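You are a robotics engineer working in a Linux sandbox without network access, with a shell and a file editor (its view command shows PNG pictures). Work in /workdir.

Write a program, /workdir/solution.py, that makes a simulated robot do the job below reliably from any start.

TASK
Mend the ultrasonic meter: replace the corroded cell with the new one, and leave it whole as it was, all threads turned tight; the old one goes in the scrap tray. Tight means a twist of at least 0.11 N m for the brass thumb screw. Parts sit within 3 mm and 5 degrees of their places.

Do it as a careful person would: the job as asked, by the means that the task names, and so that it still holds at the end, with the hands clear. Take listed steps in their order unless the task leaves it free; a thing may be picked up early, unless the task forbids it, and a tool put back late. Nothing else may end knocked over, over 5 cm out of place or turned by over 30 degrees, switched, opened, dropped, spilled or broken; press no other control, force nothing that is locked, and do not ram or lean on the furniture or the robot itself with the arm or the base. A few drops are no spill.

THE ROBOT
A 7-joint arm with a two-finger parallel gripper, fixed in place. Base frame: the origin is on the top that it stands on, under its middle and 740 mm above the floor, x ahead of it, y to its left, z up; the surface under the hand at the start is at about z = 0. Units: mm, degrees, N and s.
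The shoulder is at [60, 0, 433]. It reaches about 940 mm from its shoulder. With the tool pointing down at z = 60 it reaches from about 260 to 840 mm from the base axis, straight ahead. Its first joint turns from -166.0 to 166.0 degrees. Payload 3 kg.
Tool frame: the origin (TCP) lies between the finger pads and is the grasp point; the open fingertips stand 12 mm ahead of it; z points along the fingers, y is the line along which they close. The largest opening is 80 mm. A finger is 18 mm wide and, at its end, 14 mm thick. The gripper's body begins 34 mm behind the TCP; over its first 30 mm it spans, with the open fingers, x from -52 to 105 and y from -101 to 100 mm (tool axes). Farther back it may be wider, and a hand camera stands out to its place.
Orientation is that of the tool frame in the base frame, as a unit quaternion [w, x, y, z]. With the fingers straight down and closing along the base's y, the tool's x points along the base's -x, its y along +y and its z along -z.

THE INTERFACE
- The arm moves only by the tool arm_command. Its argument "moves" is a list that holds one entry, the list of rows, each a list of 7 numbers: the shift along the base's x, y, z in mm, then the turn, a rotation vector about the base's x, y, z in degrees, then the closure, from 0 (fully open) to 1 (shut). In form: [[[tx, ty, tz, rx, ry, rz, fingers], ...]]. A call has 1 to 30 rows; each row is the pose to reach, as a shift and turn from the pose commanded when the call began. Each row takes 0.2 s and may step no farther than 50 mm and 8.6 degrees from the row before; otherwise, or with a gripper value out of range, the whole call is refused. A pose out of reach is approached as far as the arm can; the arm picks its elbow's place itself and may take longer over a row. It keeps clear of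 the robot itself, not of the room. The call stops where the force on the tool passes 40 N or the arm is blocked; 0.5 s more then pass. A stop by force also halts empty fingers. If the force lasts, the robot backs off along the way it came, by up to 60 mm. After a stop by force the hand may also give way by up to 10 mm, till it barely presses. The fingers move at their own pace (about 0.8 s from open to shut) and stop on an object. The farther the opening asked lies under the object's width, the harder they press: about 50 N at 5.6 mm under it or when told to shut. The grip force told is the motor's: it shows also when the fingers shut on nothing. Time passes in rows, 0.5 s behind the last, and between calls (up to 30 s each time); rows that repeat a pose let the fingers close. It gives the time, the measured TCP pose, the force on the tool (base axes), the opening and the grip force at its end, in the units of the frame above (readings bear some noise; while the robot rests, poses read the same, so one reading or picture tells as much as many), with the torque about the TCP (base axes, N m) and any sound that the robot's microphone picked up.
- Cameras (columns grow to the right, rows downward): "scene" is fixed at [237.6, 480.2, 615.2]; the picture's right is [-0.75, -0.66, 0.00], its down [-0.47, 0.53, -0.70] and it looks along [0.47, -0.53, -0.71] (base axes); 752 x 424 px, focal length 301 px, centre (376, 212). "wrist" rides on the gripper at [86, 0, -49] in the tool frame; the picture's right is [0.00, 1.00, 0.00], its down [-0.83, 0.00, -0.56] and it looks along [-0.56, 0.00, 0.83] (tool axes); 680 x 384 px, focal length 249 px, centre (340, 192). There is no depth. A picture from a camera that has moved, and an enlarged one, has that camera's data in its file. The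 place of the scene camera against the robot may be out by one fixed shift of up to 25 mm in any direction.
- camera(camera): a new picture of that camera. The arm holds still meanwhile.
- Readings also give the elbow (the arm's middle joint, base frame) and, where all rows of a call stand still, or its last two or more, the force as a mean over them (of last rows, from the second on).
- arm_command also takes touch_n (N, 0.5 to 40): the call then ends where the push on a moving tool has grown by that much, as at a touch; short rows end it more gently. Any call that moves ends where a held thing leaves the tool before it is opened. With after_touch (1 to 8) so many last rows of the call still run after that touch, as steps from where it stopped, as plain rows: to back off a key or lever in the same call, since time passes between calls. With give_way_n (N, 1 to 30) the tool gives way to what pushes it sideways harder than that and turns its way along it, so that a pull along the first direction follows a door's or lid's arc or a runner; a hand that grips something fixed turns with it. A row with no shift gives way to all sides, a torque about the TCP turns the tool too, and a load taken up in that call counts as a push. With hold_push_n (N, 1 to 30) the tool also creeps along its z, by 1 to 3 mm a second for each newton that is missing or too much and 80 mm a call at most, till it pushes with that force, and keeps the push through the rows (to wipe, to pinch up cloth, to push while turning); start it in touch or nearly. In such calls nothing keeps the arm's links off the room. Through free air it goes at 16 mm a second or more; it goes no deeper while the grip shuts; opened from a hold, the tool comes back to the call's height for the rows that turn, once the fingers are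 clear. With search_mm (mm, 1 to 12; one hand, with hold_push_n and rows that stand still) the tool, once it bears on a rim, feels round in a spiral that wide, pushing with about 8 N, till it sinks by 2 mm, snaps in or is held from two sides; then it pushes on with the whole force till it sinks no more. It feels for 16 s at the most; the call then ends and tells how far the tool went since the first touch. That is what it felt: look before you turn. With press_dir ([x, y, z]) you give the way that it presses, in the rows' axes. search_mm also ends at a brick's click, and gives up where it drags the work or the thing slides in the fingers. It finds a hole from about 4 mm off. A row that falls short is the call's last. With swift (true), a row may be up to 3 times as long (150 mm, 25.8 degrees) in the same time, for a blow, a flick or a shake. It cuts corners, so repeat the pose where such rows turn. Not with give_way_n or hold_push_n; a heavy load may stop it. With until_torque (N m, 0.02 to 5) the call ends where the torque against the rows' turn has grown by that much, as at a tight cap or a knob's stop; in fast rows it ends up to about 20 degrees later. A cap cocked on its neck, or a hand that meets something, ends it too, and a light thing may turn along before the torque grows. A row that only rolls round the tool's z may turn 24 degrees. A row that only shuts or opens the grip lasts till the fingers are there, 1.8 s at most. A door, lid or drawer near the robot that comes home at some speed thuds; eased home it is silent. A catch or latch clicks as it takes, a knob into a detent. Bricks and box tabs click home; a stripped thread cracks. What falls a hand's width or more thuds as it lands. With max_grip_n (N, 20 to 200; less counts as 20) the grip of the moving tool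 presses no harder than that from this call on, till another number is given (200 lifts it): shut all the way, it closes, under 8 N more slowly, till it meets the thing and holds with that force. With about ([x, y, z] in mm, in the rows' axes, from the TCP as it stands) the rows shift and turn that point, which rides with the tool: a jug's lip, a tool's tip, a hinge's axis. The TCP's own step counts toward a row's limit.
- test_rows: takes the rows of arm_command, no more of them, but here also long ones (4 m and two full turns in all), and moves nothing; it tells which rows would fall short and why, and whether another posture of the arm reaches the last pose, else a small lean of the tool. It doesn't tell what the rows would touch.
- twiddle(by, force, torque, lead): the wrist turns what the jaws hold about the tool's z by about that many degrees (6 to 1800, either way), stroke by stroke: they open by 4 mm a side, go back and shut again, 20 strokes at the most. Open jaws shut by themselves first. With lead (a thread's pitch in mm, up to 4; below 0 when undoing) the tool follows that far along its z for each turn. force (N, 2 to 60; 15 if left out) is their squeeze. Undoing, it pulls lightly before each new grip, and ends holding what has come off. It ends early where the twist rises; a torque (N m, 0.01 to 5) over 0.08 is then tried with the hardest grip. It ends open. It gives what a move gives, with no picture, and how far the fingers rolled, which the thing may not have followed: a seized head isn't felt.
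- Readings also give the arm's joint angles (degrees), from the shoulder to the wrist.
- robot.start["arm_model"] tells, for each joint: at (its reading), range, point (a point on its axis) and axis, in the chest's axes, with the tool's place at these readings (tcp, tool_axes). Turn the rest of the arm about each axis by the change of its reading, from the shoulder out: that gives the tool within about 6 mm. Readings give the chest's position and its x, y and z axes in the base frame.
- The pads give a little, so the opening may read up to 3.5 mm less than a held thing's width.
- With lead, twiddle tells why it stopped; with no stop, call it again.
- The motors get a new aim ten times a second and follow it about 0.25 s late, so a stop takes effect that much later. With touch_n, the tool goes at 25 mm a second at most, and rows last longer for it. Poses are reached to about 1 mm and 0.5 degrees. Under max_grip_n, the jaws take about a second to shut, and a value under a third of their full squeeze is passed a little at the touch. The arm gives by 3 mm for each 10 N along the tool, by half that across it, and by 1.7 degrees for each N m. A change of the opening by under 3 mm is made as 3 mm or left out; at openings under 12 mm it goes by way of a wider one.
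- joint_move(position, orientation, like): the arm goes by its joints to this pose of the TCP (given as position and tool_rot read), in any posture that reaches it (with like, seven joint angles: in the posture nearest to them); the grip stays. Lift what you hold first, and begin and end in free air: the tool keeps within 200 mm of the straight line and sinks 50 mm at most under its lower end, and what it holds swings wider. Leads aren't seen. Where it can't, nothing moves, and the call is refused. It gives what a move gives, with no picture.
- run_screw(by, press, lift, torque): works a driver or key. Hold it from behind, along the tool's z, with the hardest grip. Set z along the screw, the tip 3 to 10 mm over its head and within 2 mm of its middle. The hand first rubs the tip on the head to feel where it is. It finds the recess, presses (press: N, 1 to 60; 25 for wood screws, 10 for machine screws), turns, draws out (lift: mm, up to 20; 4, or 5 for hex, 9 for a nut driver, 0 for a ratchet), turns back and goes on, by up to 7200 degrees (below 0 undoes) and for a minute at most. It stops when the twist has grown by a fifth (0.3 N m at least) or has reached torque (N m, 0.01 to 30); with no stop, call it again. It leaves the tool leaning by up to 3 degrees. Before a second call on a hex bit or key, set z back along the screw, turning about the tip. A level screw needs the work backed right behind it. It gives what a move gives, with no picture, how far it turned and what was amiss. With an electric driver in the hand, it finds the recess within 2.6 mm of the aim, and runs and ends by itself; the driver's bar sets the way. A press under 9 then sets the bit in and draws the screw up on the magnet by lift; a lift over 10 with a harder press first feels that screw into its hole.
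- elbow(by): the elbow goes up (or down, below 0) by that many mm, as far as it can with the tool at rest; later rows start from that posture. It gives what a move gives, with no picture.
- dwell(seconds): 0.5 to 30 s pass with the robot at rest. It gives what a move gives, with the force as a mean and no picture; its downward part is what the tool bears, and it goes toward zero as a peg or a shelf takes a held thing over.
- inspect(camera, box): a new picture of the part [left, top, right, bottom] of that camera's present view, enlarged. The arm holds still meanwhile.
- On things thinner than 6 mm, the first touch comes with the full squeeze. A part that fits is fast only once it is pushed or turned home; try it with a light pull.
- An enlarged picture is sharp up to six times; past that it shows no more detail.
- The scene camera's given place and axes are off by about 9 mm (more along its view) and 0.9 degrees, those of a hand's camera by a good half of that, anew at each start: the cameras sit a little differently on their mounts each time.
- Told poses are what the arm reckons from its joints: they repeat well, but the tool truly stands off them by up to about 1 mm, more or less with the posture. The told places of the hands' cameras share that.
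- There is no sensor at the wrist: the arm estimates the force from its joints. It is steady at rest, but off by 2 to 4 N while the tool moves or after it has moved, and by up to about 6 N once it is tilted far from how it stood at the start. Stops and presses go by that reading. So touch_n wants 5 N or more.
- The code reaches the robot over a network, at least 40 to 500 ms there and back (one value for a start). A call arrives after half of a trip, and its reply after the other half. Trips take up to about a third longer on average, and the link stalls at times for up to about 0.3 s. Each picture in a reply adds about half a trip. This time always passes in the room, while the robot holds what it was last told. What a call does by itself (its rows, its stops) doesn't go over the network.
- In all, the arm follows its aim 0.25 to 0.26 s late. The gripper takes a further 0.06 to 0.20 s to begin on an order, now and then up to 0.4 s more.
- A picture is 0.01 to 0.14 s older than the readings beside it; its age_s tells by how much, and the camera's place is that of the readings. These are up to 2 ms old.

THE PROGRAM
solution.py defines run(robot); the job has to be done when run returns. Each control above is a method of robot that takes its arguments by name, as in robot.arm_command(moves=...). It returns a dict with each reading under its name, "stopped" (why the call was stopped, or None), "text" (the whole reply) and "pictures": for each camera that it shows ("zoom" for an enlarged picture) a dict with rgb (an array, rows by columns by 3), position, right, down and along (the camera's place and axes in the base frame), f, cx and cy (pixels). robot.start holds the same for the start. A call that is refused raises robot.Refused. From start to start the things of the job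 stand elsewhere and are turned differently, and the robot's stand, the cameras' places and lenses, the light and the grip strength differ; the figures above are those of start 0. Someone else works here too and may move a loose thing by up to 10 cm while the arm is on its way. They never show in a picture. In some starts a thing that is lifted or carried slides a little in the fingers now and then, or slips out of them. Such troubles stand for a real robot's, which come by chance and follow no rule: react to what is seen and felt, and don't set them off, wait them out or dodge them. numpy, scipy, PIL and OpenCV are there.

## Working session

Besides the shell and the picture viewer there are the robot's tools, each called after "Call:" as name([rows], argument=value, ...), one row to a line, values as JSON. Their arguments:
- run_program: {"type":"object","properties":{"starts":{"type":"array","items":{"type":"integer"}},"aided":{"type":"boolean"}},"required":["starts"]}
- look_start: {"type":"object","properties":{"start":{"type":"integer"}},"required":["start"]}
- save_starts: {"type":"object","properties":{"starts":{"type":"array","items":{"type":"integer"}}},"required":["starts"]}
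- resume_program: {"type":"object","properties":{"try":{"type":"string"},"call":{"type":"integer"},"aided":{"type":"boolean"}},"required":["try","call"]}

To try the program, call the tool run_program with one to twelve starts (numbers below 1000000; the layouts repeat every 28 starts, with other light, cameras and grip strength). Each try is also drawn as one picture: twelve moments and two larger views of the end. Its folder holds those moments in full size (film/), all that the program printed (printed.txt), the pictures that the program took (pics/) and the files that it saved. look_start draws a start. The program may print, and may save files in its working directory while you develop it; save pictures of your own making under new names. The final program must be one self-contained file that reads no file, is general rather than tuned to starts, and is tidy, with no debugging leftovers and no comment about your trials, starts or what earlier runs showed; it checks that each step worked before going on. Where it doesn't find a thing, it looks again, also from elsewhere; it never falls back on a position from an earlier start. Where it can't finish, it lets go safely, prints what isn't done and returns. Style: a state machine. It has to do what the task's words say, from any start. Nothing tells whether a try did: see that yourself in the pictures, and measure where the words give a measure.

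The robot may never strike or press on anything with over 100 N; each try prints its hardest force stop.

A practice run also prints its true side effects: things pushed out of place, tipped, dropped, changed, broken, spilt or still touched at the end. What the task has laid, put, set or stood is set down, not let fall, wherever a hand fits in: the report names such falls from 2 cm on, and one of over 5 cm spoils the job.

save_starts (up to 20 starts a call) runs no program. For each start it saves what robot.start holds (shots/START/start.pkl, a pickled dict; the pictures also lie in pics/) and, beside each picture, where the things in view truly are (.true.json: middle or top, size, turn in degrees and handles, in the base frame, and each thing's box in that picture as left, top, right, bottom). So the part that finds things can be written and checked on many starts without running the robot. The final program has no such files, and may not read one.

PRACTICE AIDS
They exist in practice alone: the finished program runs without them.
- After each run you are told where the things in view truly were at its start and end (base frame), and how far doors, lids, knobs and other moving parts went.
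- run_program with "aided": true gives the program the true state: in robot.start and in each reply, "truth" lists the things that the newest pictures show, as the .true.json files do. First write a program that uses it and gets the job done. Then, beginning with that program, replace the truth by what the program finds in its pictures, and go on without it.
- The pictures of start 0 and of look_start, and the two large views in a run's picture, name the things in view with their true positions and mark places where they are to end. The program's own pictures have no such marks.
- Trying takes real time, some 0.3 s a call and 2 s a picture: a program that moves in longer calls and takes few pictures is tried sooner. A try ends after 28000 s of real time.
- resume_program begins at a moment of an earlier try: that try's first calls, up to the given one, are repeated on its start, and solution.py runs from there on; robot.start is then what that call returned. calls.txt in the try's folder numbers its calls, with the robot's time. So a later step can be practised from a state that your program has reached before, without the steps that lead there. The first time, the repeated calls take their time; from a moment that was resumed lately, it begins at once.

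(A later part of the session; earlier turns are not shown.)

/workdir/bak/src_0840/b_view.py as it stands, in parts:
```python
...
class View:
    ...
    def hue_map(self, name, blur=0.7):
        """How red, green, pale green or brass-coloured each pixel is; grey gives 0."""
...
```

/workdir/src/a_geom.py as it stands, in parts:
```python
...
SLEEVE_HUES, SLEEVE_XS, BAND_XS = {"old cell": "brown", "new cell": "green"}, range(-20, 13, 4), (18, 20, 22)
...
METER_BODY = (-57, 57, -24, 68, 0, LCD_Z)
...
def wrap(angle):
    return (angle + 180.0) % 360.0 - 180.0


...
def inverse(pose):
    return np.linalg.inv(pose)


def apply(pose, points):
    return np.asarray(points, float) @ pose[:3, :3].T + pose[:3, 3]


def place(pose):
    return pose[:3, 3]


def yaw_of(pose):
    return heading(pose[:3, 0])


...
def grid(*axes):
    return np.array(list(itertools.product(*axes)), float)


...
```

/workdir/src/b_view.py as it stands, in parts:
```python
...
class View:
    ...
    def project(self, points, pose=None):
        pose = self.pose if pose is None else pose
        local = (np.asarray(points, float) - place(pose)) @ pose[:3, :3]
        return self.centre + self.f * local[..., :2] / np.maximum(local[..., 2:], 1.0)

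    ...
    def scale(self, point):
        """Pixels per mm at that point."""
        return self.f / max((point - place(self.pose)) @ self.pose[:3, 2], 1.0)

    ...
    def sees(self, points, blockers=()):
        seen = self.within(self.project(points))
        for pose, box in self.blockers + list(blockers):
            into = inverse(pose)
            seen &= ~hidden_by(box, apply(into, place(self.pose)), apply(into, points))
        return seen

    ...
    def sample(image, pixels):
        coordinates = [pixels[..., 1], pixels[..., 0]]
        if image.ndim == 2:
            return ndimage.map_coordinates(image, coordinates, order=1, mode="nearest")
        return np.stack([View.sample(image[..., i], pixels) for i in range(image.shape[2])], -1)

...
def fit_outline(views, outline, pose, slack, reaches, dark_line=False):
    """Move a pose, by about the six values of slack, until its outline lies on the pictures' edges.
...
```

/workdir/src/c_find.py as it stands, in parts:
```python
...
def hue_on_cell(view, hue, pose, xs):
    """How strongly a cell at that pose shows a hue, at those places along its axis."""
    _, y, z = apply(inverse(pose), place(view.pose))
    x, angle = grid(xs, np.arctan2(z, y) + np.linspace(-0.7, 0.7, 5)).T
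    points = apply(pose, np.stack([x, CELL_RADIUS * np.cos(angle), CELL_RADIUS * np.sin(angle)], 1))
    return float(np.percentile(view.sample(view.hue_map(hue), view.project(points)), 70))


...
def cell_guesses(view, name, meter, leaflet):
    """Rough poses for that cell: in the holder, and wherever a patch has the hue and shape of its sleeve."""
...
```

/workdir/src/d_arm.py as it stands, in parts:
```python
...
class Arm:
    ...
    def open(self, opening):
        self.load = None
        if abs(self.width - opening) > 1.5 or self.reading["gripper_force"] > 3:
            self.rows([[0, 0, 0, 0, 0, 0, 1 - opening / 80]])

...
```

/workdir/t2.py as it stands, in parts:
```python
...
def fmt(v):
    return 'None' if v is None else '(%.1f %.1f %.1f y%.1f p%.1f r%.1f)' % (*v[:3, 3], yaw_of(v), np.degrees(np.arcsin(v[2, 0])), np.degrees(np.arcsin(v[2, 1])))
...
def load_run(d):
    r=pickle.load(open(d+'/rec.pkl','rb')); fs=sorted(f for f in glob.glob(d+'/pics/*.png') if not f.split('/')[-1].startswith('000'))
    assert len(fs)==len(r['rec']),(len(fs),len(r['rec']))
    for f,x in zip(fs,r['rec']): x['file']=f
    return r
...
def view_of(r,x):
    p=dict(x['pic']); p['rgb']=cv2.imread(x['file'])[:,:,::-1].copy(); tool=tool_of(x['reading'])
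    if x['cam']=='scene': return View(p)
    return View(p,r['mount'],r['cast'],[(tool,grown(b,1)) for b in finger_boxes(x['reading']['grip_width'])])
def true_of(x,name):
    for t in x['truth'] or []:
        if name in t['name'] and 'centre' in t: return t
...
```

```bash
cd /workdir && cp -r src bak/src_1020 && cat > t15.py <<'EOF'
from t2 import *
import os
# stats of all candidate fits that pass, true vs false
runs=[d for d in sorted(glob.glob('runs/*')) if os.path.exists(d+'/rec.pkl') and d.split('/')[1][:3] in sys.argv[1].split(',')]
rows=[]
for d in runs:
    try: r=load_run(d)
    except Exception as e: print(d,e); continue
    k=0
    for x in r['rec']:
        if x['state'] not in ('fetch_cell','check_tray','check_cell','bin_old_cell') or x['truth'] is None: continue
        k+=1
        if k>14: break
        v=view_of(r,x)
        for name,key in (('new cell','new cell'),('old cell','corroded')):
            if name=='old cell' and x['state']=='bin_old_cell': continue
            t=true_of(x,key)
            for guess in cell_guesses(v,name,r['meter'],r['leaflet']):
                if v.sees(place(guess)):
                    pose, share = fit_outline([v], cell_outline, guess, (4, 4, 1, .01, 2, 8), (3, 1.5, 1))
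                    red, sleeve = hue_on_cell(v, "red", pose, BAND_XS), hue_on_cell(v, SLEEVE_HUES[name], pose, SLEEVE_XS)
                    if share > 0.45 and red > 0.08 and sleeve > 0.04:
                        ok=t is not None and np.linalg.norm(place(pose)-t['centre'])<9 and abs(wrap(yaw_of(pose)-t['yaw']))<15
                        _, y, z = apply(inverse(pose), place(v.pose))
                        xx, angle = grid(SLEEVE_XS, np.arctan2(z, y) + np.linspace(-0.7, 0.7, 5)).T
                        px=v.project(apply(pose, np.stack([xx, 9*np.cos(angle), 9*np.sin(angle)], 1)))
                        g=v.sample(v.grey,px); h=v.sample(v.hue_map(SLEEVE_HUES[name]),px)
                        rows.append((x['file'],name,ok,share,red,sleeve,np.percentile(g,20),np.median(g),np.median(v.grey),v.scale(place(pose))))
                        if not ok: print(x['file'],name,fmt(pose),t and t['centre'],np.round(rows[-1][3:],2))
pickle.dump(rows,open('/tmp/rows.pkl','wb'))
for n in ('new cell','old cell'):
    a=np.array([r[3:] for r in rows if r[2] and r[1]==n]); print(n,len(a)); print(np.round(np.percentile(a,[0,1,5,50,95],axis=0),2))
EOF
time python3 t15.py 035,037,038
```

```text
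runs/035_start10/pics/138_zoom.png old cell (730.3 221.1 11.5 y0.1 p1.0 r0.0) [721.0, 221.0, 13.0] [  0.69   0.15   0.17  86.87 121.67 120.19   1.9 ]
runs/035_start12/pics/138_zoom.png old cell (670.7 -359.0 11.8 y-44.1 p0.3 r0.0) [664.0, -353.0, 13.0] [ 0.56  0.17  0.17 63.72 81.57 85.45  1.92]
runs/035_start13/pics/139_zoom.png old cell (706.3 390.2 11.4 y45.3 p1.6 r-0.0) [700.0, 383.0, 13.0] [  0.7    0.14   0.22  86.81 109.59 130.94   1.9 ]
runs/035_start13/pics/139_zoom.png old cell (706.3 390.2 11.4 y45.4 p2.0 r0.1) [700.0, 383.0, 13.0] [  0.69   0.14   0.22  87.19 109.26 130.94   1.9 ]
runs/035_start14/pics/138_zoom.png old cell (278.8 727.2 11.1 y90.2 p1.1 r0.0) [278.0, 717.0, 13.0] [7.0000e-01 1.3000e-01 2.0000e-01 8.5550e+01 1.1010e+02 1.3162e+02
 1.8500e+00]
runs/035_start14/pics/138_zoom.png old cell (278.8 727.2 11.1 y90.2 p1.1 r-0.0) [278.0, 717.0, 13.0] [7.0000e-01 1.3000e-01 2.0000e-01 8.5550e+01 1.1010e+02 1.3162e+02
 1.8500e+00]
runs/035_start15/pics/139_zoom.png old cell (467.5 562.9 12.5 y44.7 p1.5 r0.0) [461.0, 558.0, 13.0] [ 0.59  0.18  0.16 66.21 80.13 76.    1.87]
runs/035_start15/pics/139_zoom.png old cell (467.5 562.9 12.5 y44.7 p1.5 r0.0) [461.0, 558.0, 13.0] [ 0.59  0.18  0.16 66.21 80.1  76.    1.87]
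runs/035_start15/pics/139_zoom.png old cell (467.4 562.9 12.6 y44.7 p1.6 r-0.0) [461.0, 558.0, 13.0] [ 0.59  0.18  0.16 66.2  80.16 76.    1.87]
runs/035_start16/pics/138_zoom.png old cell (730.8 219.6 11.6 y1.5 p1.8 r0.0) [721.0, 219.0, 13.0] [  0.61   0.17   0.17  86.78 112.83 106.9    1.95]
runs/035_start16/pics/138_zoom.png old cell (730.8 219.6 11.6 y1.5 p1.8 r-0.0) [721.0, 219.0, 13.0] [  0.61   0.17   0.17  86.68 112.61 106.9    1.95]
runs/035_start19/pics/136_zoom.png old cell (776.7 220.5 11.2 y-0.2 p-0.1 r-0.0) [767.0, 220.0, 13.0] [  0.74   0.19   0.16  91.07 110.92 103.48   1.87]
runs/035_start21/pics/138_zoom.png old cell (773.2 113.0 11.9 y-43.0 p2.5 r0.0) [768.0, 119.0, 13.0] [  0.48   0.14   0.15  82.51 130.89 123.44   1.76]
runs/037_start11/pics/131_wrist.png new cell (176.2 511.1 20.1 y-114.5 p2.9 r0.3) [184.0, 333.0, 12.0] [4.6000e-01 3.4000e-01 4.0000e-02 7.7000e+00 1.0690e+01 1.2869e+02
 8.1000e-01]
runs/037_start11/pics/131_wrist.png new cell (176.3 511.2 20.1 y-114.3 p3.1 r0.3) [184.0, 333.0, 12.0] [4.8000e-01 3.4000e-01 4.0000e-02 7.2500e+00 1.0690e+01 1.2869e+02
 8.1000e-01]
runs/037_start11/pics/147_zoom.png old cell (278.5 725.2 13.4 y90.1 p0.9 r-0.0) [279.0, 717.0, 13.0] [  0.64   0.17   0.18  81.91 108.05 119.33   1.89]
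runs/037_start11/pics/147_zoom.png old cell (278.5 725.2 13.4 y90.1 p0.9 r0.0) [279.0, 717.0, 13.0] [  0.64   0.17   0.18  81.68 108.05 119.33   1.89]
runs/037_start11/pics/166_wrist.png old cell (281.9 736.0 10.1 y87.4 p0.0 r-0.1) [279.0, 717.0, 13.0] [  0.52   0.21   0.16  60.15  90.64 118.61   0.7 ]
runs/037_start11/pics/166_wrist.png old cell (282.0 735.8 10.1 y86.8 p-0.2 r0.1) [279.0, 717.0, 13.0] [  0.51   0.21   0.16  60.88  90.25 118.61   0.7 ]
runs/037_start11/pics/179_wrist.png old cell (278.0 727.4 10.0 y74.1 p-4.3 r-0.5) [279.0, 717.0, 13.0] [  0.59   0.13   0.16  61.57 105.68 118.93   0.58]
runs/037_start11/pics/179_wrist.png old cell (277.8 727.4 9.9 y73.3 p-3.6 r-0.3) [279.0, 717.0, 13.0] [  0.64   0.13   0.17  61.45 104.95 118.93   0.58]
runs/037_start17/pics/137_zoom.png old cell (366.6 308.7 13.2 y-82.3 p-2.9 r0.1) [365.0, 317.0, 13.0] [  0.67   0.14   0.16  67.17 101.32  79.14   1.93]
runs/037_start17/pics/137_zoom.png old cell (366.6 308.7 13.2 y-82.2 p-2.8 r-0.1) [365.0, 317.0, 13.0] [  0.67   0.14   0.16  67.14 101.44  79.14   1.93]
runs/037_start18/pics/138_zoom.png old cell (339.4 673.6 11.7 y30.2 p2.4 r0.0) [331.0, 670.0, 13.0] [7.0000e-01 1.2000e-01 1.9000e-01 8.0560e+01 1.0622e+02 1.3699e+02
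 1.7800e+00]
runs/037_start18/pics/138_zoom.png old cell (339.4 673.6 11.7 y30.2 p2.4 r-0.0) [331.0, 670.0, 13.0] [7.0000e-01 1.2000e-01 1.9000e-01 8.0560e+01 1.0624e+02 1.3699e+02
 1.7800e+00]
runs/037_start20/pics/138_zoom.png old cell (778.8 122.1 10.9 y0.3 p-0.7 r-0.0) [769.0, 122.0, 13.0] [ 0.56  0.18  0.18 77.87 96.41 92.69  1.84]
runs/037_start20/pics/138_zoom.png old cell (778.8 122.1 10.9 y0.3 p-0.7 r-0.0) [769.0, 122.0, 13.0] [ 0.56  0.18  0.18 77.83 96.28 92.69  1.84]
runs/037_start20/pics/138_zoom.png old cell (778.8 122.1 10.9 y0.3 p-0.7 r0.0) [769.0, 122.0, 13.0] [ 0.56  0.18  0.18 77.82 96.22 92.69  1.84]
runs/037_start22/pics/138_zoom.png old cell (222.8 -778.7 10.0 y-73.8 p-0.9 r-0.1) [220.0, -767.0, 13.0] [  0.61   0.15   0.17 108.75 142.29 147.28   2.02]
runs/037_start24/pics/138_zoom.png old cell (502.1 600.4 10.4 y45.1 p-1.4 r-0.0) [494.0, 592.0, 13.0] [ 0.56  0.17  0.18 56.01 72.66 73.69  1.9 ]
runs/037_start24/pics/138_zoom.png old cell (502.0 600.2 10.7 y45.1 p-1.2 r-0.0) [494.0, 592.0, 13.0] [ 0.56  0.17  0.18 54.54 71.12 73.69  1.91]
runs/037_start25/pics/139_zoom.png old cell (777.2 120.7 11.0 y0.2 p2.2 r-0.1) [769.0, 120.0, 13.0] [  0.74   0.14   0.15  96.23 137.56 124.32   1.86]
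runs/037_start26/pics/139_zoom.png old cell (672.2 -426.7 12.6 y-44.3 p2.0 r0.0) [665.0, -422.0, 13.0] [  0.69   0.16   0.19  93.7  120.32 118.1    1.89]
runs/037_start26/pics/139_zoom.png old cell (672.2 -426.7 12.6 y-44.3 p2.1 r-0.0) [665.0, -422.0, 13.0] [  0.69   0.16   0.19  93.72 120.32 118.1    1.89]
runs/037_start7/pics/141_zoom.png old cell (364.0 660.2 9.2 y-45.6 p-3.3 r0.0) [360.0, 665.0, 13.0] [8.0000e-01 1.4000e-01 1.6000e-01 1.0739e+02 1.5414e+02 9.7020e+01
 2.4600e+00]
runs/037_start7/pics/176_wrist.png old cell (368.4 661.1 10.9 y-43.8 p-0.5 r0.0) [360.0, 665.0, 13.0] [  0.79   0.17   0.17  41.75  63.97 127.97   0.62]
runs/037_start7/pics/176_wrist.png old cell (368.6 661.3 10.8 y-43.5 p-0.7 r-0.0) [360.0, 665.0, 13.0] [  0.79   0.17   0.17  41.87  64.04 127.97   0.62]
runs/037_start7/pics/176_wrist.png old cell (368.7 661.3 10.8 y-43.5 p-0.7 r0.0) [360.0, 665.0, 13.0] [  0.79   0.17   0.17  41.87  64.05 127.97   0.62]
runs/037_start7/pics/192_wrist.png new cell (156.5 588.9 19.5 y-101.4 p1.6 r-0.1) [-65.0, 503.0, 9.0] [5.2000e-01 4.5000e-01 6.0000e-02 2.3370e+01 4.1120e+01 1.2028e+02
 1.4400e+00]
runs/037_start7/pics/192_wrist.png new cell (154.9 589.8 19.6 y-95.2 p-0.9 r0.1) [-65.0, 503.0, 9.0] [5.9000e-01 4.5000e-01 6.0000e-02 2.5870e+01 4.1020e+01 1.2028e+02
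 1.4500e+00]
runs/037_start8/pics/138_zoom.png old cell (601.2 -359.5 13.8 y-46.0 p1.5 r0.0) [595.0, -354.0, 13.0] [ 0.59  0.18  0.17 65.63 89.16 94.09  2.  ]
runs/037_start8/pics/138_zoom.png old cell (601.2 -359.4 13.8 y-46.0 p1.5 r-0.0) [595.0, -354.0, 13.0] [ 0.59  0.18  0.17 65.75 88.86 94.09  2.  ]
runs/038_start29/pics/152_zoom.png old cell (770.7 167.3 11.1 y-178.1 p-2.4 r0.0) [777.0, 168.0, 13.0] [7.5000e-01 9.0000e-02 2.1000e-01 8.2870e+01 1.1084e+02 1.2044e+02
 2.0200e+00]
runs/038_start29/pics/168_wrist.png new cell (534.2 302.2 91.7 y179.7 p1.4 r-0.0) [428.0, 407.0, 9.0] [  0.83   0.36   0.13  22.12  57.11 128.46   1.63]
runs/038_start30/pics/136_wrist.png old cell (723.3 138.7 11.2 y173.0 p-3.7 r0.1) [730.0, 138.0, 13.0] [  0.61   0.17   0.18  91.84 111.91 142.35   0.76]
runs/038_start30/pics/136_wrist.png old cell (723.3 138.7 11.2 y173.0 p-3.7 r0.1) [730.0, 138.0, 13.0] [  0.61   0.17   0.18  91.85 111.94 142.35   0.76]
runs/038_start30/pics/139_zoom.png old cell (723.2 139.0 10.8 y171.7 p-3.8 r0.1) [730.0, 138.0, 13.0] [  0.64   0.19   0.23  89.01 108.08 134.33   3.63]
runs/038_start30/pics/139_zoom.png old cell (723.2 139.0 10.9 y171.6 p-3.9 r0.0) [730.0, 138.0, 13.0] [  0.64   0.19   0.23  88.82 108.6  134.33   3.63]
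runs/038_start30/pics/139_zoom.png old cell (722.8 138.9 11.7 y171.7 p-3.3 r0.0) [730.0, 138.0, 13.0] [  0.66   0.19   0.23  88.43 110.22 134.33   3.65]
runs/038_start30/pics/143_wrist.png old cell (723.5 139.1 10.4 y172.1 p-4.2 r0.1) [730.0, 138.0, 13.0] [  0.67   0.2    0.17  86.87 109.88 139.66   1.18]
runs/038_start30/pics/143_wrist.png old cell (723.5 139.1 10.5 y172.1 p-4.1 r0.0) [730.0, 138.0, 13.0] [  0.66   0.2    0.17  87.19 109.88 139.66   1.18]
runs/038_start30/pics/143_wrist.png old cell (723.5 139.1 10.5 y171.9 p-4.5 r0.0) [730.0, 138.0, 13.0] [  0.67   0.2    0.17  85.73 109.83 139.66   1.18]
runs/038_start30/pics/146_zoom.png old cell (722.7 138.8 11.9 y171.8 p-2.8 r0.1) [730.0, 138.0, 13.0] [  0.66   0.2    0.24  79.6   97.82 120.67   3.72]
runs/038_start30/pics/146_zoom.png old cell (722.6 138.8 12.1 y171.8 p-2.8 r0.0) [730.0, 138.0, 13.0] [  0.62   0.2    0.24  79.39  98.23 120.67   3.72]
runs/038_start30/pics/146_zoom.png old cell (722.6 138.8 12.0 y171.8 p-2.7 r0.0) [730.0, 138.0, 13.0] [  0.61   0.2    0.24  79.41  98.27 120.67   3.72]
runs/038_start30/pics/149_wrist.png old cell (723.9 139.2 10.0 y172.7 p-4.8 r0.1) [730.0, 138.0, 13.0] [  0.72   0.2    0.17 100.56 120.2  152.69   1.19]
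runs/038_start30/pics/149_wrist.png old cell (723.9 139.2 9.9 y172.2 p-4.7 r0.1) [730.0, 138.0, 13.0] [  0.72   0.2    0.17 100.59 117.5  152.69   1.19]
runs/038_start30/pics/149_wrist.png old cell (723.9 139.2 9.9 y172.4 p-4.8 r0.1) [730.0, 138.0, 13.0] [  0.74   0.2    0.17 100.58 118.4  152.69   1.19]
runs/038_start30/pics/152_zoom.png old cell (723.3 138.9 10.8 y171.8 p-2.5 r0.0) [730.0, 138.0, 13.0] [  0.56   0.19   0.24  81.82  99.28 122.68   3.7 ]
runs/038_start30/pics/152_zoom.png old cell (722.9 138.9 11.4 y171.9 p-3.3 r0.0) [730.0, 138.0, 13.0] [  0.66   0.2    0.24  80.77  99.29 122.68   3.71]
runs/038_start30/pics/152_zoom.png old cell (722.7 138.9 11.7 y171.9 p-3.2 r0.0) [730.0, 138.0, 13.0] [  0.61   0.19   0.24  80.72  98.94 122.68   3.72]
runs/038_start30/pics/155_wrist.png old cell (723.6 139.3 10.3 y172.5 p-4.7 r0.1) [730.0, 138.0, 13.0] [  0.7    0.2    0.18  92.25 110.69 145.67   1.2 ]
runs/038_start30/pics/155_wrist.png old cell (723.7 139.4 10.3 y172.4 p-4.9 r0.1) [730.0, 138.0, 13.0] [  0.69   0.2    0.18  92.37 112.86 145.67   1.2 ]
runs/038_start30/pics/155_wrist.png old cell (723.7 139.3 10.3 y172.3 p-4.7 r0.1) [730.0, 138.0, 13.0] [  0.7    0.2    0.18  92.29 110.59 145.67   1.2 ]
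runs/038_start30/pics/158_zoom.png old cell (723.2 138.8 10.7 y171.7 p-2.8 r0.0) [730.0, 138.0, 13.0] [  0.57   0.2    0.24  81.21 100.41 121.99   3.7 ]
runs/038_start30/pics/158_zoom.png old cell (723.3 138.9 10.8 y171.6 p-2.2 r0.0) [730.0, 138.0, 13.0] [  0.59   0.19   0.23  81.42 100.61 121.99   3.7 ]
runs/038_start30/pics/158_zoom.png old cell (722.7 138.8 11.6 y171.9 p-3.3 r0.0) [730.0, 138.0, 13.0] [  0.62   0.19   0.24  80.37 101.97 121.99   3.72]
runs/038_start30/pics/161_wrist.png old cell (724.8 139.4 9.2 y173.5 p-2.7 r0.1) [730.0, 138.0, 13.0] [  0.77   0.2    0.17  94.74 116.41 146.65   1.19]
runs/038_start30/pics/161_wrist.png old cell (724.7 139.4 9.2 y173.4 p-4.0 r0.1) [730.0, 138.0, 13.0] [  0.79   0.2    0.18  94.11 115.99 146.65   1.19]
runs/038_start30/pics/161_wrist.png old cell (724.7 139.4 9.3 y173.6 p-4.2 r0.1) [730.0, 138.0, 13.0] [  0.8    0.2    0.18  94.07 115.09 146.65   1.19]
runs/038_start30/pics/163_zoom.png old cell (722.7 138.8 11.9 y171.9 p-3.2 r0.0) [730.0, 138.0, 13.0] [  0.62   0.19   0.24  81.94 102.23 125.34   3.73]
runs/038_start30/pics/163_zoom.png old cell (722.8 138.8 11.8 y171.9 p-3.3 r0.0) [730.0, 138.0, 13.0] [  0.64   0.19   0.24  81.99 101.88 125.34   3.72]
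runs/038_start30/pics/163_zoom.png old cell (722.7 138.8 12.0 y171.8 p-3.2 r0.0) [730.0, 138.0, 13.0] [  0.62   0.19   0.24  81.91 102.34 125.34   3.73]
runs/038_start30/pics/167_wrist.png old cell (724.1 139.3 9.4 y172.4 p-3.4 r0.1) [730.0, 138.0, 13.0] [  0.8    0.2    0.18  90.09 107.8  138.33   1.19]
runs/038_start30/pics/167_wrist.png old cell (724.0 139.4 9.4 y172.2 p-3.9 r0.0) [730.0, 138.0, 13.0] [  0.84   0.2    0.18  90.2  110.31 138.33   1.19]
runs/038_start30/pics/167_wrist.png old cell (723.9 139.3 9.4 y172.2 p-4.2 r0.1) [730.0, 138.0, 13.0] [  0.89   0.2    0.18  90.03 110.35 138.33   1.19]
runs/038_start30/pics/169_zoom.png old cell (723.2 138.8 11.1 y171.9 p-3.9 r0.0) [730.0, 138.0, 13.0] [  0.62   0.2    0.24  84.37 101.41 126.49   3.69]
runs/038_start30/pics/169_zoom.png old cell (723.2 138.8 11.1 y171.8 p-3.7 r0.0) [730.0, 138.0, 13.0] [  0.61   0.2    0.24  84.21 101.32 126.49   3.69]
runs/038_start30/pics/169_zoom.png old cell (723.4 138.8 10.7 y172.0 p-3.9 r0.0) [730.0, 138.0, 13.0] [  0.66   0.2    0.24  84.59 101.73 126.49   3.68]
runs/038_start30/pics/172_wrist.png old cell (724.8 139.1 9.2 y172.5 p-1.7 r0.1) [730.0, 138.0, 13.0] [  0.74   0.19   0.17  91.99 114.   143.34   1.19]
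runs/038_start30/pics/172_wrist.png old cell (724.8 139.1 9.2 y172.7 p-1.8 r0.0) [730.0, 138.0, 13.0] [  0.74   0.19   0.17  91.71 113.73 143.34   1.19]
runs/038_start30/pics/172_wrist.png old cell (724.6 139.1 9.2 y172.5 p-3.2 r0.1) [730.0, 138.0, 13.0] [  0.74   0.19   0.17  92.29 111.33 143.34   1.19]
runs/038_start30/pics/175_zoom.png old cell (723.3 138.9 10.5 y171.7 p-2.8 r0.1) [730.0, 138.0, 13.0] [  0.57   0.2    0.23  86.52 105.74 130.01   3.69]
runs/038_start30/pics/175_zoom.png old cell (722.7 138.9 11.5 y171.8 p-3.1 r0.0) [730.0, 138.0, 13.0] [  0.69   0.19   0.24  85.93 106.65 130.01   3.71]
runs/038_start30/pics/175_zoom.png old cell (723.2 138.9 10.5 y171.7 p-4.0 r0.0) [730.0, 138.0, 13.0] [  0.66   0.19   0.23  86.2  104.5  130.01   3.69]
runs/038_start31/pics/134_wrist.png old cell (623.5 102.0 11.2 y-13.0 p0.4 r-0.0) [490.0, 192.0, 97.0] [  0.52   0.18   0.29  44.98 116.62 105.4    0.67]
runs/038_start31/pics/151_zoom.png old cell (729.7 69.4 11.7 y-0.1 p1.4 r0.0) [721.0, 69.0, 13.0] [ 0.54  0.16  0.18 64.28 96.63 83.07  1.92]
runs/038_start31/pics/153_wrist.png new cell (625.7 203.9 11.0 y176.3 p-6.3 r-0.1) [326.0, 258.0, 9.0] [5.6000e-01 9.0000e-02 1.1000e-01 5.9400e+00 1.8730e+01 1.0706e+02
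 7.7000e-01]
runs/038_start32/pics/143_wrist.png new cell (375.2 184.7 20.0 y-139.2 p-0.0 r-0.1) [250.0, 278.0, 9.0] [4.8000e-01 2.9000e-01 9.0000e-02 2.9940e+01 4.3170e+01 1.4252e+02
 5.7000e-01]
runs/038_start32/pics/161_zoom.png old cell (702.4 305.6 11.4 y-134.6 p-2.1 r-0.0) [708.0, 310.0, 13.0] [6.4000e-01 1.4000e-01 1.3000e-01 9.5710e+01 1.4961e+02 1.3044e+02
 2.1400e+00]
runs/038_start33/pics/136_wrist.png old cell (669.0 194.5 10.5 y-1.9 p1.4 r-0.0) [660.0, 196.0, 13.0] [  0.57   0.17   0.19  93.34 113.99 137.4    0.81]
runs/038_start33/pics/136_wrist.png old cell (669.0 194.5 10.5 y-1.9 p1.4 r-0.0) [660.0, 196.0, 13.0] [  0.57   0.17   0.19  93.33 113.95 137.4    0.81]
runs/038_start33/pics/149_wrist.png new cell (436.6 289.1 91.5 y171.8 p0.7 r0.1) [250.0, 325.0, 11.0] [4.900e-01 3.500e-01 1.200e-01 2.480e+01 3.475e+01 1.347e+02 9.200e-01]
runs/038_start33/pics/149_wrist.png new cell (437.7 299.4 92.1 y178.9 p-0.6 r0.0) [250.0, 325.0, 11.0] [  0.75   0.39   0.15  27.27  37.92 134.7    0.93]
runs/038_start33/pics/152_wrist.png new cell (426.3 296.7 19.8 y177.7 p0.5 r-0.0) [250.0, 325.0, 11.0] [  0.57   0.31   0.13  46.97  59.56 111.37   0.75]
runs/038_start33/pics/152_wrist.png new cell (426.3 296.7 19.8 y177.7 p0.5 r-0.0) [250.0, 325.0, 11.0] [  0.57   0.31   0.13  47.05  59.52 111.37   0.75]
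runs/038_start33/pics/152_wrist.png new cell (431.7 294.3 90.5 y177.9 p-1.6 r-0.0) [250.0, 325.0, 11.0] [  0.84   0.33   0.13  22.09  32.23 111.37   0.91]
runs/038_start33/pics/152_wrist.png new cell (431.7 294.3 90.5 y177.9 p-1.6 r0.0) [250.0, 325.0, 11.0] [  0.84   0.33   0.13  22.09  32.25 111.37   0.91]
runs/038_start33/pics/162_wrist.png new cell (437.9 291.4 89.6 y179.0 p2.3 r0.0) [250.0, 325.0, 11.0] [6.2000e-01 3.7000e-01 1.3000e-01 2.2640e+01 3.0180e+01 1.3237e+02
 1.2100e+00]
runs/038_start33/pics/162_wrist.png new cell (439.6 313.7 91.0 y-178.8 p-1.3 r-0.1) [250.0, 325.0, 11.0] [  0.63   0.37   0.14  24.83  34.7  132.37   1.26]
runs/038_start33/pics/162_wrist.png new cell (439.6 313.7 91.0 y-178.8 p-1.3 r0.0) [250.0, 325.0, 11.0] [  0.63   0.37   0.14  24.81  34.78 132.37   1.26]
runs/038_start33/pics/162_wrist.png new cell (439.6 313.7 91.0 y-178.7 p-1.4 r-0.0) [250.0, 325.0, 11.0] [  0.63   0.37   0.14  24.8   34.83 132.37   1.26]
runs/038_start33/pics/162_wrist.png new cell (438.2 291.8 91.1 y154.4 p0.7 r-0.0) [250.0, 325.0, 11.0] [4.8000e-01 1.0000e-01 1.4000e-01 2.2120e+01 2.6820e+01 1.3237e+02
 1.2200e+00]
runs/038_start33/pics/162_wrist.png new cell (438.2 291.8 91.1 y154.4 p0.7 r-0.0) [250.0, 325.0, 11.0] [4.8000e-01 1.0000e-01 1.4000e-01 2.2040e+01 2.6800e+01 1.3237e+02
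 1.2200e+00]
runs/038_start33/pics/162_wrist.png new cell (438.3 291.8 91.2 y154.5 p0.7 r-0.0) [250.0, 325.0, 11.0] [4.6000e-01 1.0000e-01 1.4000e-01 2.2370e+01 2.6860e+01 1.3237e+02
 1.2200e+00]
runs/038_start33/pics/164_wrist.png new cell (386.8 357.3 11.9 y-178.6 p1.5 r0.1) [250.0, 325.0, 11.0] [6.9000e-01 3.5000e-01 1.0000e-01 2.1770e+01 4.8220e+01 1.2821e+02
 7.3000e-01]
runs/038_start33/pics/164_wrist.png new cell (386.5 357.3 12.0 y-178.3 p1.8 r0.1) [250.0, 325.0, 11.0] [6.7000e-01 3.6000e-01 1.0000e-01 2.0920e+01 4.6370e+01 1.2821e+02
 7.3000e-01]
runs/038_start33/pics/164_wrist.png new cell (386.5 357.3 12.0 y-178.3 p1.9 r0.0) [250.0, 325.0, 11.0] [6.7000e-01 3.7000e-01 1.0000e-01 2.0940e+01 4.6150e+01 1.2821e+02
 7.3000e-01]
runs/038_start33/pics/169_wrist.png new cell (252.3 332.2 10.2 y59.7 p0.5 r-0.0) [250.0, 325.0, 11.0] [6.2000e-01 1.4000e-01 1.1000e-01 1.0924e+02 1.3940e+02 1.3600e+02
 7.4000e-01]
runs/038_start33/pics/169_wrist.png new cell (252.3 332.2 10.2 y59.8 p0.4 r-0.0) [250.0, 325.0, 11.0] [6.2000e-01 1.4000e-01 1.1000e-01 1.0921e+02 1.3954e+02 1.3600e+02
 7.4000e-01]
runs/038_start37/pics/139_zoom.png old cell (707.5 139.6 11.4 y-61.0 p3.7 r0.1) [490.0, 292.0, 97.0] [  0.73   0.18   0.29  75.61  84.44 136.45   1.46]
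runs/038_start37/pics/139_zoom.png old cell (707.5 139.6 11.4 y-61.0 p3.7 r0.1) [490.0, 292.0, 97.0] [  0.73   0.18   0.29  75.6   84.44 136.45   1.46]
runs/038_start37/pics/153_zoom.png old cell (731.5 167.9 13.1 y-1.1 p1.8 r-0.0) [723.0, 166.0, 13.0] [  0.61   0.17   0.23 110.98 149.58 165.81   2.  ]
runs/038_start37/pics/153_zoom.png old cell (731.4 167.9 13.2 y-1.1 p1.6 r-0.0) [723.0, 166.0, 13.0] [  0.66   0.17   0.23 110.82 150.19 165.81   2.01]
runs/038_start37/pics/153_zoom.png old cell (731.4 167.9 13.2 y-1.1 p1.6 r0.0) [723.0, 166.0, 13.0] [  0.66   0.17   0.23 110.82 150.18 165.81   2.01]
runs/038_start38/pics/152_zoom.png old cell (729.3 219.6 12.0 y-0.6 p0.1 r-0.0) [720.0, 220.0, 13.0] [ 0.61  0.18  0.17 52.65 67.71 79.36  1.92]
runs/038_start38/pics/176_wrist.png old cell (628.1 252.0 10.7 y-11.1 p-3.5 r0.1) [720.0, 220.0, 13.0] [  0.49   0.21   0.26 155.3  186.21 129.48   0.68]
runs/038_start38/pics/181_wrist.png old cell (737.3 217.1 10.5 y-4.8 p-0.7 r0.1) [720.0, 220.0, 13.0] [4.8000e-01 2.0000e-01 1.0000e-01 6.0120e+01 8.3430e+01 1.2645e+02
 5.9000e-01]
runs/038_start38/pics/185_wrist.png old cell (732.3 217.7 9.6 y-7.5 p-7.2 r-0.2) [720.0, 220.0, 13.0] [5.4000e-01 1.4000e-01 1.1000e-01 7.4640e+01 1.0318e+02 1.3747e+02
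 5.9000e-01]
runs/038_start38/pics/190_wrist.png old cell (737.7 217.3 10.5 y-4.6 p-0.0 r-0.0) [720.0, 220.0, 13.0] [4.6000e-01 2.0000e-01 1.0000e-01 6.4710e+01 8.3010e+01 1.3046e+02
 5.9000e-01]
runs/038_start40/pics/136_wrist.png old cell (675.3 -347.9 10.1 y-50.5 p3.4 r0.1) [668.0, -340.0, 13.0] [5.6000e-01 1.7000e-01 1.4000e-01 1.1380e+02 1.5054e+02 1.7669e+02
 7.5000e-01]
runs/038_start40/pics/136_wrist.png old cell (675.3 -347.9 10.1 y-50.5 p3.4 r0.1) [668.0, -340.0, 13.0] [5.6000e-01 1.7000e-01 1.4000e-01 1.1379e+02 1.5052e+02 1.7669e+02
 7.5000e-01]
runs/038_start40/pics/136_wrist.png old cell (675.3 -347.9 10.1 y-50.5 p3.4 r0.1) [668.0, -340.0, 13.0] [5.6000e-01 1.7000e-01 1.4000e-01 1.1379e+02 1.5053e+02 1.7669e+02
 7.5000e-01]
runs/038_start40/pics/139_zoom.png old cell (676.5 -348.2 11.2 y-47.5 p-7.1 r0.0) [668.0, -340.0, 13.0] [7.4000e-01 1.4000e-01 1.5000e-01 1.2005e+02 1.6234e+02 1.5642e+02
 3.5600e+00]
runs/038_start40/pics/153_zoom.png old cell (674.1 -361.4 10.4 y-44.5 p-3.9 r-0.0) [664.0, -352.0, 13.0] [4.8000e-01 1.6000e-01 1.4000e-01 1.0430e+02 1.4048e+02 1.4102e+02
 1.9000e+00]
runs/038_start40/pics/169_wrist.png new cell (579.5 -104.7 92.8 y135.1 p0.1 r0.0) [598.0, 49.0, 9.0] [7.4000e-01 3.6000e-01 1.1000e-01 3.4930e+01 5.7800e+01 1.5135e+02
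 1.1700e+00]
runs/038_start40/pics/169_wrist.png new cell (579.5 -104.7 92.8 y135.1 p0.1 r-0.0) [598.0, 49.0, 9.0] [7.4000e-01 3.6000e-01 1.1000e-01 3.4920e+01 5.7810e+01 1.5135e+02
 1.1700e+00]
runs/038_start40/pics/169_wrist.png new cell (591.0 -98.8 92.4 y134.8 p-2.3 r-0.0) [598.0, 49.0, 9.0] [6.4000e-01 1.9000e-01 1.1000e-01 2.8970e+01 5.9560e+01 1.5135e+02
 1.1500e+00]
runs/038_start40/pics/169_wrist.png new cell (591.0 -98.8 92.3 y134.7 p-2.3 r-0.0) [598.0, 49.0, 9.0] [6.2000e-01 2.0000e-01 1.1000e-01 2.9150e+01 5.8610e+01 1.5135e+02
 1.1500e+00]
runs/038_start40/pics/173_zoom.png new cell (588.0 -102.7 91.1 y135.5 p0.8 r-0.0) [598.0, 49.0, 9.0] [4.6000e-01 4.2000e-01 9.0000e-02 2.5220e+01 4.4360e+01 1.2701e+02
 3.4100e+00]
runs/038_start41/pics/139_zoom.png old cell (680.9 384.2 11.5 y44.9 p-4.9 r-0.0) [674.0, 376.0, 13.0] [5.6000e-01 1.0000e-01 1.2000e-01 1.1690e+02 1.5870e+02 1.2666e+02
 3.5700e+00]
runs/038_start41/pics/145_zoom.png old cell (681.4 384.5 11.4 y44.7 p-5.8 r0.0) [674.0, 376.0, 13.0] [6.2000e-01 1.0000e-01 1.2000e-01 1.4310e+02 1.7407e+02 1.5023e+02
 3.5600e+00]
runs/038_start41/pics/145_zoom.png old cell (681.4 384.5 11.4 y44.7 p-5.8 r-0.1) [674.0, 376.0, 13.0] [6.2000e-01 1.0000e-01 1.2000e-01 1.4306e+02 1.7407e+02 1.5023e+02
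 3.5600e+00]
runs/038_start41/pics/151_zoom.png old cell (680.9 384.0 11.4 y44.9 p-5.6 r-0.0) [674.0, 376.0, 13.0] [6.6000e-01 1.0000e-01 1.1000e-01 1.3085e+02 1.6434e+02 1.4430e+02
 3.6100e+00]
runs/038_start41/pics/157_zoom.png old cell (680.9 384.1 11.7 y44.8 p-5.5 r0.0) [674.0, 376.0, 13.0] [6.1000e-01 1.0000e-01 1.1000e-01 1.2631e+02 1.6130e+02 1.3863e+02
 3.6000e+00]
runs/038_start41/pics/163_zoom.png old cell (680.7 384.0 11.8 y44.8 p-5.1 r-0.0) [674.0, 376.0, 13.0] [5.7000e-01 1.0000e-01 1.2000e-01 1.3072e+02 1.7705e+02 1.4133e+02
 3.5900e+00]
runs/038_start41/pics/169_zoom.png old cell (680.8 384.0 12.0 y44.9 p-4.1 r-0.0) [674.0, 376.0, 13.0] [6.1000e-01 1.0000e-01 1.3000e-01 1.2619e+02 1.6957e+02 1.3566e+02
 3.5900e+00]
runs/038_start41/pics/169_zoom.png old cell (680.8 384.0 12.0 y44.9 p-4.1 r0.0) [674.0, 376.0, 13.0] [6.1000e-01 1.0000e-01 1.3000e-01 1.2620e+02 1.6950e+02 1.3566e+02
 3.5900e+00]
runs/038_start41/pics/174_zoom.png old cell (680.4 383.7 11.8 y44.9 p-3.6 r-0.0) [674.0, 376.0, 13.0] [6.1000e-01 1.0000e-01 1.4000e-01 1.3037e+02 1.7895e+02 1.4266e+02
 3.6000e+00]
runs/038_start55/pics/139_zoom.png new cell (537.9 240.8 91.0 y175.8 p-4.0 r-0.1) [386.0, 216.0, 12.0] [6.1000e-01 2.8000e-01 7.0000e-02 3.1940e+01 4.2840e+01 1.5761e+02
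 4.7400e+00]
runs/038_start55/pics/139_zoom.png new cell (537.4 240.1 91.6 y177.4 p-2.4 r-0.0) [386.0, 216.0, 12.0] [6.2000e-01 3.0000e-01 8.0000e-02 3.3140e+01 4.3770e+01 1.5761e+02
 4.7700e+00]
runs/038_start55/pics/141_wrist.png new cell (522.3 258.9 19.5 y174.7 p1.0 r0.0) [386.0, 216.0, 12.0] [5.2000e-01 3.8000e-01 7.0000e-02 6.0850e+01 1.0734e+02 1.7925e+02
 8.8000e-01]
runs/038_start55/pics/148_wrist.png new cell (537.4 242.1 91.0 y-179.9 p2.0 r-0.0) [386.0, 216.0, 12.0] [6.7000e-01 3.8000e-01 7.0000e-02 3.9470e+01 5.5290e+01 1.5993e+02
 1.1000e+00]
runs/038_start55/pics/148_wrist.png new cell (495.6 257.7 19.1 y179.8 p-2.0 r0.0) [386.0, 216.0, 12.0] [5.7000e-01 3.3000e-01 1.0000e-01 7.6660e+01 9.7620e+01 1.5993e+02
 8.1000e-01]
runs/038_start55/pics/148_wrist.png new cell (495.6 257.7 19.1 y179.8 p-2.0 r-0.0) [386.0, 216.0, 12.0] [5.7000e-01 3.3000e-01 1.0000e-01 7.6660e+01 9.7610e+01 1.5993e+02
 8.1000e-01]
runs/038_start55/pics/148_wrist.png new cell (497.3 233.0 20.1 y177.1 p1.3 r0.1) [386.0, 216.0, 12.0] [7.4000e-01 3.1000e-01 1.0000e-01 7.3920e+01 8.1050e+01 1.5993e+02
 8.1000e-01]
runs/038_start55/pics/148_wrist.png new cell (497.3 233.0 20.1 y177.1 p1.2 r0.1) [386.0, 216.0, 12.0] [7.2000e-01 3.1000e-01 1.0000e-01 7.4200e+01 8.1750e+01 1.5993e+02
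 8.1000e-01]
runs/038_start55/pics/148_wrist.png new cell (497.4 233.0 20.1 y177.1 p1.3 r0.1) [386.0, 216.0, 12.0] [7.4000e-01 3.1000e-01 1.0000e-01 7.3960e+01 8.1360e+01 1.5993e+02
 8.1000e-01]
runs/038_start55/pics/150_zoom.png new cell (537.3 240.6 90.5 y179.2 p-0.6 r0.0) [386.0, 216.0, 12.0] [5.5000e-01 3.6000e-01 7.0000e-02 3.5710e+01 4.3540e+01 1.5692e+02
 4.6600e+00]
runs/038_start55/pics/152_wrist.png new cell (532.6 249.2 90.8 y-178.9 p1.5 r0.1) [386.0, 216.0, 12.0] [6.700e-01 2.700e-01 7.000e-02 3.941e+01 7.555e+01 1.602e+02 1.130e+00]
runs/038_start55/pics/152_wrist.png new cell (522.0 259.1 20.0 y173.0 p-0.4 r-0.0) [386.0, 216.0, 12.0] [4.900e-01 3.700e-01 7.000e-02 5.583e+01 9.313e+01 1.602e+02 8.800e-01]
runs/038_start55/pics/157_wrist.png new cell (533.1 248.9 90.7 y179.9 p0.2 r-0.0) [386.0, 216.0, 12.0] [6.4000e-01 2.8000e-01 7.0000e-02 4.2760e+01 6.8800e+01 1.7022e+02
 1.1400e+00]
runs/038_start55/pics/159_wrist.png new cell (537.1 242.2 91.1 y179.6 p1.2 r0.0) [386.0, 216.0, 12.0] [6.6000e-01 3.6000e-01 7.0000e-02 4.1850e+01 6.0640e+01 1.7356e+02
 1.1000e+00]
runs/038_start55/pics/159_wrist.png new cell (496.5 257.9 19.5 y180.0 p-0.6 r-0.0) [386.0, 216.0, 12.0] [5.4000e-01 2.9000e-01 1.0000e-01 8.3930e+01 1.0761e+02 1.7356e+02
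 8.2000e-01]
runs/038_start55/pics/159_wrist.png new cell (496.5 257.9 19.5 y180.0 p-0.6 r0.0) [386.0, 216.0, 12.0] [5.4000e-01 2.9000e-01 1.0000e-01 8.3920e+01 1.0761e+02 1.7356e+02
 8.2000e-01]
runs/038_start55/pics/159_wrist.png new cell (497.1 233.1 19.8 y176.5 p0.7 r0.1) [386.0, 216.0, 12.0] [6.6000e-01 3.1000e-01 1.0000e-01 7.6250e+01 8.9730e+01 1.7356e+02
 8.1000e-01]
runs/038_start55/pics/159_wrist.png new cell (497.1 233.1 19.8 y176.5 p0.7 r0.1) [386.0, 216.0, 12.0] [6.6000e-01 3.1000e-01 1.0000e-01 7.6270e+01 8.9750e+01 1.7356e+02
 8.1000e-01]
runs/038_start55/pics/159_wrist.png new cell (504.5 232.5 20.0 y-1.8 p2.4 r0.0) [386.0, 216.0, 12.0] [6.4000e-01 9.0000e-02 1.0000e-01 7.4270e+01 8.9890e+01 1.7356e+02
 8.2000e-01]
runs/038_start55/pics/159_wrist.png new cell (497.1 233.1 19.8 y176.5 p0.8 r0.0) [386.0, 216.0, 12.0] [6.6000e-01 3.1000e-01 1.0000e-01 7.6310e+01 8.9740e+01 1.7356e+02
 8.1000e-01]
runs/038_start55/pics/162_zoom.png new cell (537.3 241.0 90.0 y179.0 p-0.9 r-0.0) [386.0, 216.0, 12.0] [5.5000e-01 3.5000e-01 8.0000e-02 3.7740e+01 4.7730e+01 1.6687e+02
 4.6000e+00]
runs/038_start55/pics/162_zoom.png new cell (537.3 241.1 89.9 y179.3 p-0.6 r0.0) [386.0, 216.0, 12.0] [5.7000e-01 3.5000e-01 8.0000e-02 3.7970e+01 4.7690e+01 1.6687e+02
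 4.6000e+00]
runs/038_start55/pics/162_zoom.png new cell (537.3 241.0 90.0 y179.0 p-0.9 r0.0) [386.0, 216.0, 12.0] [5.5000e-01 3.5000e-01 8.0000e-02 3.7710e+01 4.7720e+01 1.6687e+02
 4.6000e+00]
runs/038_start55/pics/164_wrist.png new cell (521.7 259.3 19.7 y174.0 p0.6 r0.0) [386.0, 216.0, 12.0] [4.9000e-01 3.8000e-01 7.0000e-02 5.6090e+01 1.0155e+02 1.7136e+02
 8.8000e-01]
runs/038_start55/pics/166_wrist.png old cell (578.0 222.5 91.6 y-159.1 p0.1 r-0.0) [576.0, 213.0, 93.0] [4.6000e-01 3.6000e-01 1.5000e-01 3.7780e+01 4.3960e+01 1.7097e+02
 1.2200e+00]
new cell 213
[[4.6000e-01 2.2000e-01 9.0000e-02 2.3690e+01 3.1750e+01 7.5000e+01
  6.6000e-01]
 [4.6000e-01 2.4000e-01 1.0000e-01 5.4620e+01 6.4630e+01 8.1510e+01
  6.8000e-01]
 [6.5000e-01 2.8000e-01 1.2000e-01 5.7580e+01 7.2700e+01 8.8100e+01
  8.2000e-01]
 [8.7000e-01 3.6000e-01 1.7000e-01 7.9860e+01 1.0397e+02 1.2750e+02
  3.3800e+00]
 [9.7000e-01 4.0000e-01 1.9000e-01 1.1216e+02 1.4163e+02 1.6376e+02
  4.4900e+00]]
old cell 185
[[4.6000e-01 1.8000e-01 9.0000e-02 4.2090e+01 6.4690e+01 7.3690e+01
  5.4000e-01]
 [5.2000e-01 1.9000e-01 9.0000e-02 5.1050e+01 6.8280e+01 7.5630e+01
  5.4000e-01]
 [5.6000e-01 2.4000e-01 1.1000e-01 6.1230e+01 8.2260e+01 8.3070e+01
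  6.0000e-01]
 [8.0000e-01 4.0000e-01 1.6000e-01 9.5560e+01 1.2991e+02 1.3044e+02
  1.9100e+00]
 [9.7000e-01 4.3000e-01 2.2000e-01 1.1675e+02 1.6379e+02 1.6000e+02
  3.7900e+00]]
real	2m3.466s
user	2m14.056s
sys	0m0.597s
```

```bash
cd /workdir && cat > t15.py <<'EOF'
from t2 import *
import os
np.set_printoptions(suppress=True,precision=2,linewidth=150)
runs=[d for d in sorted(glob.glob('runs/*')) if os.path.exists(d+'/rec.pkl') and d.split('/')[1][:3] in sys.argv[1].split(',')]
rows=[]
def pts(v,pose,xs,n=9):
    _, y, z = apply(inverse(pose), place(v.pose))
    xx, angle = grid(xs, np.arctan2(z, y) + np.linspace(-0.7, 0.7, n)).T
    return v.project(apply(pose, np.stack([xx, 9*np.cos(angle), 9*np.sin(angle)], 1)))
for d in runs:
    try: r=load_run(d)
    except Exception as e: continue
    k=0
    for x in r['rec']:
        if x['state'] not in ('survey','fetch_cell','check_tray','check_cell','bin_old_cell') or x['truth'] is None: continue
        if x['state']=='survey' and x['kind']=='inspect': continue
        k+=1
        if k>20: break
        v=view_of(r,x); name='new cell'; t=true_of(x,name)
        for guess in cell_guesses(v,name,r['meter'],r['leaflet']):
            if v.sees(place(guess)):
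                pose, share = fit_outline([v], cell_outline, guess, (4, 4, 1, .01, 2, 8), (3, 1.5, 1))
                red, sleeve = hue_on_cell(v, "red", pose, BAND_XS), hue_on_cell(v, SLEEVE_HUES[name], pose, SLEEVE_XS)
                if share > 0.5 and red > 0.1 and sleeve > 0.05:
                    err=np.inf if t is None else np.linalg.norm(place(pose)-t['centre'])
                    s=v.sample(v.colour,pts(v,pose,SLEEVE_XS)); b=v.sample(v.colour,pts(v,pose,BAND_XS))
                    hid=pose[2,3]<60 and not v.sees(place(pose),[(r['meter'],METER_BODY)])
                    rows.append((x['file'],err,hid,share,red,sleeve,np.percentile(s[:,1],20)/np.median(b[:,0]),np.median(s[:,1])/np.median(b[:,0]),v.scale(place(pose)),pose[2,3]))
pickle.dump(rows,open('/tmp/rows.pkl','wb'))
for lab,f in (('true',lambda r:r[1]<5),('false',lambda r:r[1]>20 and not r[2]),('hidden',lambda r:r[1]>20 and r[2])):
    a=np.array([r[3:] for r in rows if f(r)]); print(lab,len(a)); print(np.percentile(a,[0,1,5,50,95,100],axis=0))
EOF
time python3 t15.py 035,037,038
```

```text
true 341
[[ 0.57  0.17  0.08  0.39  0.59  0.49  7.92]
 [ 0.59  0.21  0.08  0.51  0.64  0.52  8.01]
 [ 0.66  0.23  0.1   0.56  0.7   0.56  8.64]
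 [ 0.84  0.32  0.15  0.7   0.81  1.03 10.51]
 [ 0.97  0.4   0.19  0.85  0.97  4.46 91.35]
 [ 1.    0.43  0.2   0.94  1.13  5.02 93.84]]
false 25
[[ 0.51  0.19  0.07  0.14  0.27  0.91 89.65]
 [ 0.51  0.19  0.07  0.14  0.27  0.91 89.72]
 [ 0.53  0.21  0.07  0.14  0.27  0.92 89.95]
 [ 0.63  0.36  0.08  0.3   0.44  1.21 91.01]
 [ 0.83  0.38  0.14  0.43  0.8   4.72 92.71]
 [ 0.84  0.39  0.15  0.44  0.85  4.77 92.78]]
hidden 23
[[ 0.52  0.29  0.06  0.17  0.29  0.73 11.91]
 [ 0.52  0.29  0.06  0.18  0.29  0.73 11.92]
 [ 0.53  0.29  0.06  0.23  0.32  0.73 11.99]
 [ 0.59  0.31  0.1   0.84  1.04  0.81 19.5 ]
 [ 0.74  0.44  0.13  0.93  1.32  1.39 20.11]
 [ 0.74  0.45  0.13  0.93  1.4   1.45 20.14]]
real	1m52.730s
user	1m59.920s
sys	0m0.650s
```

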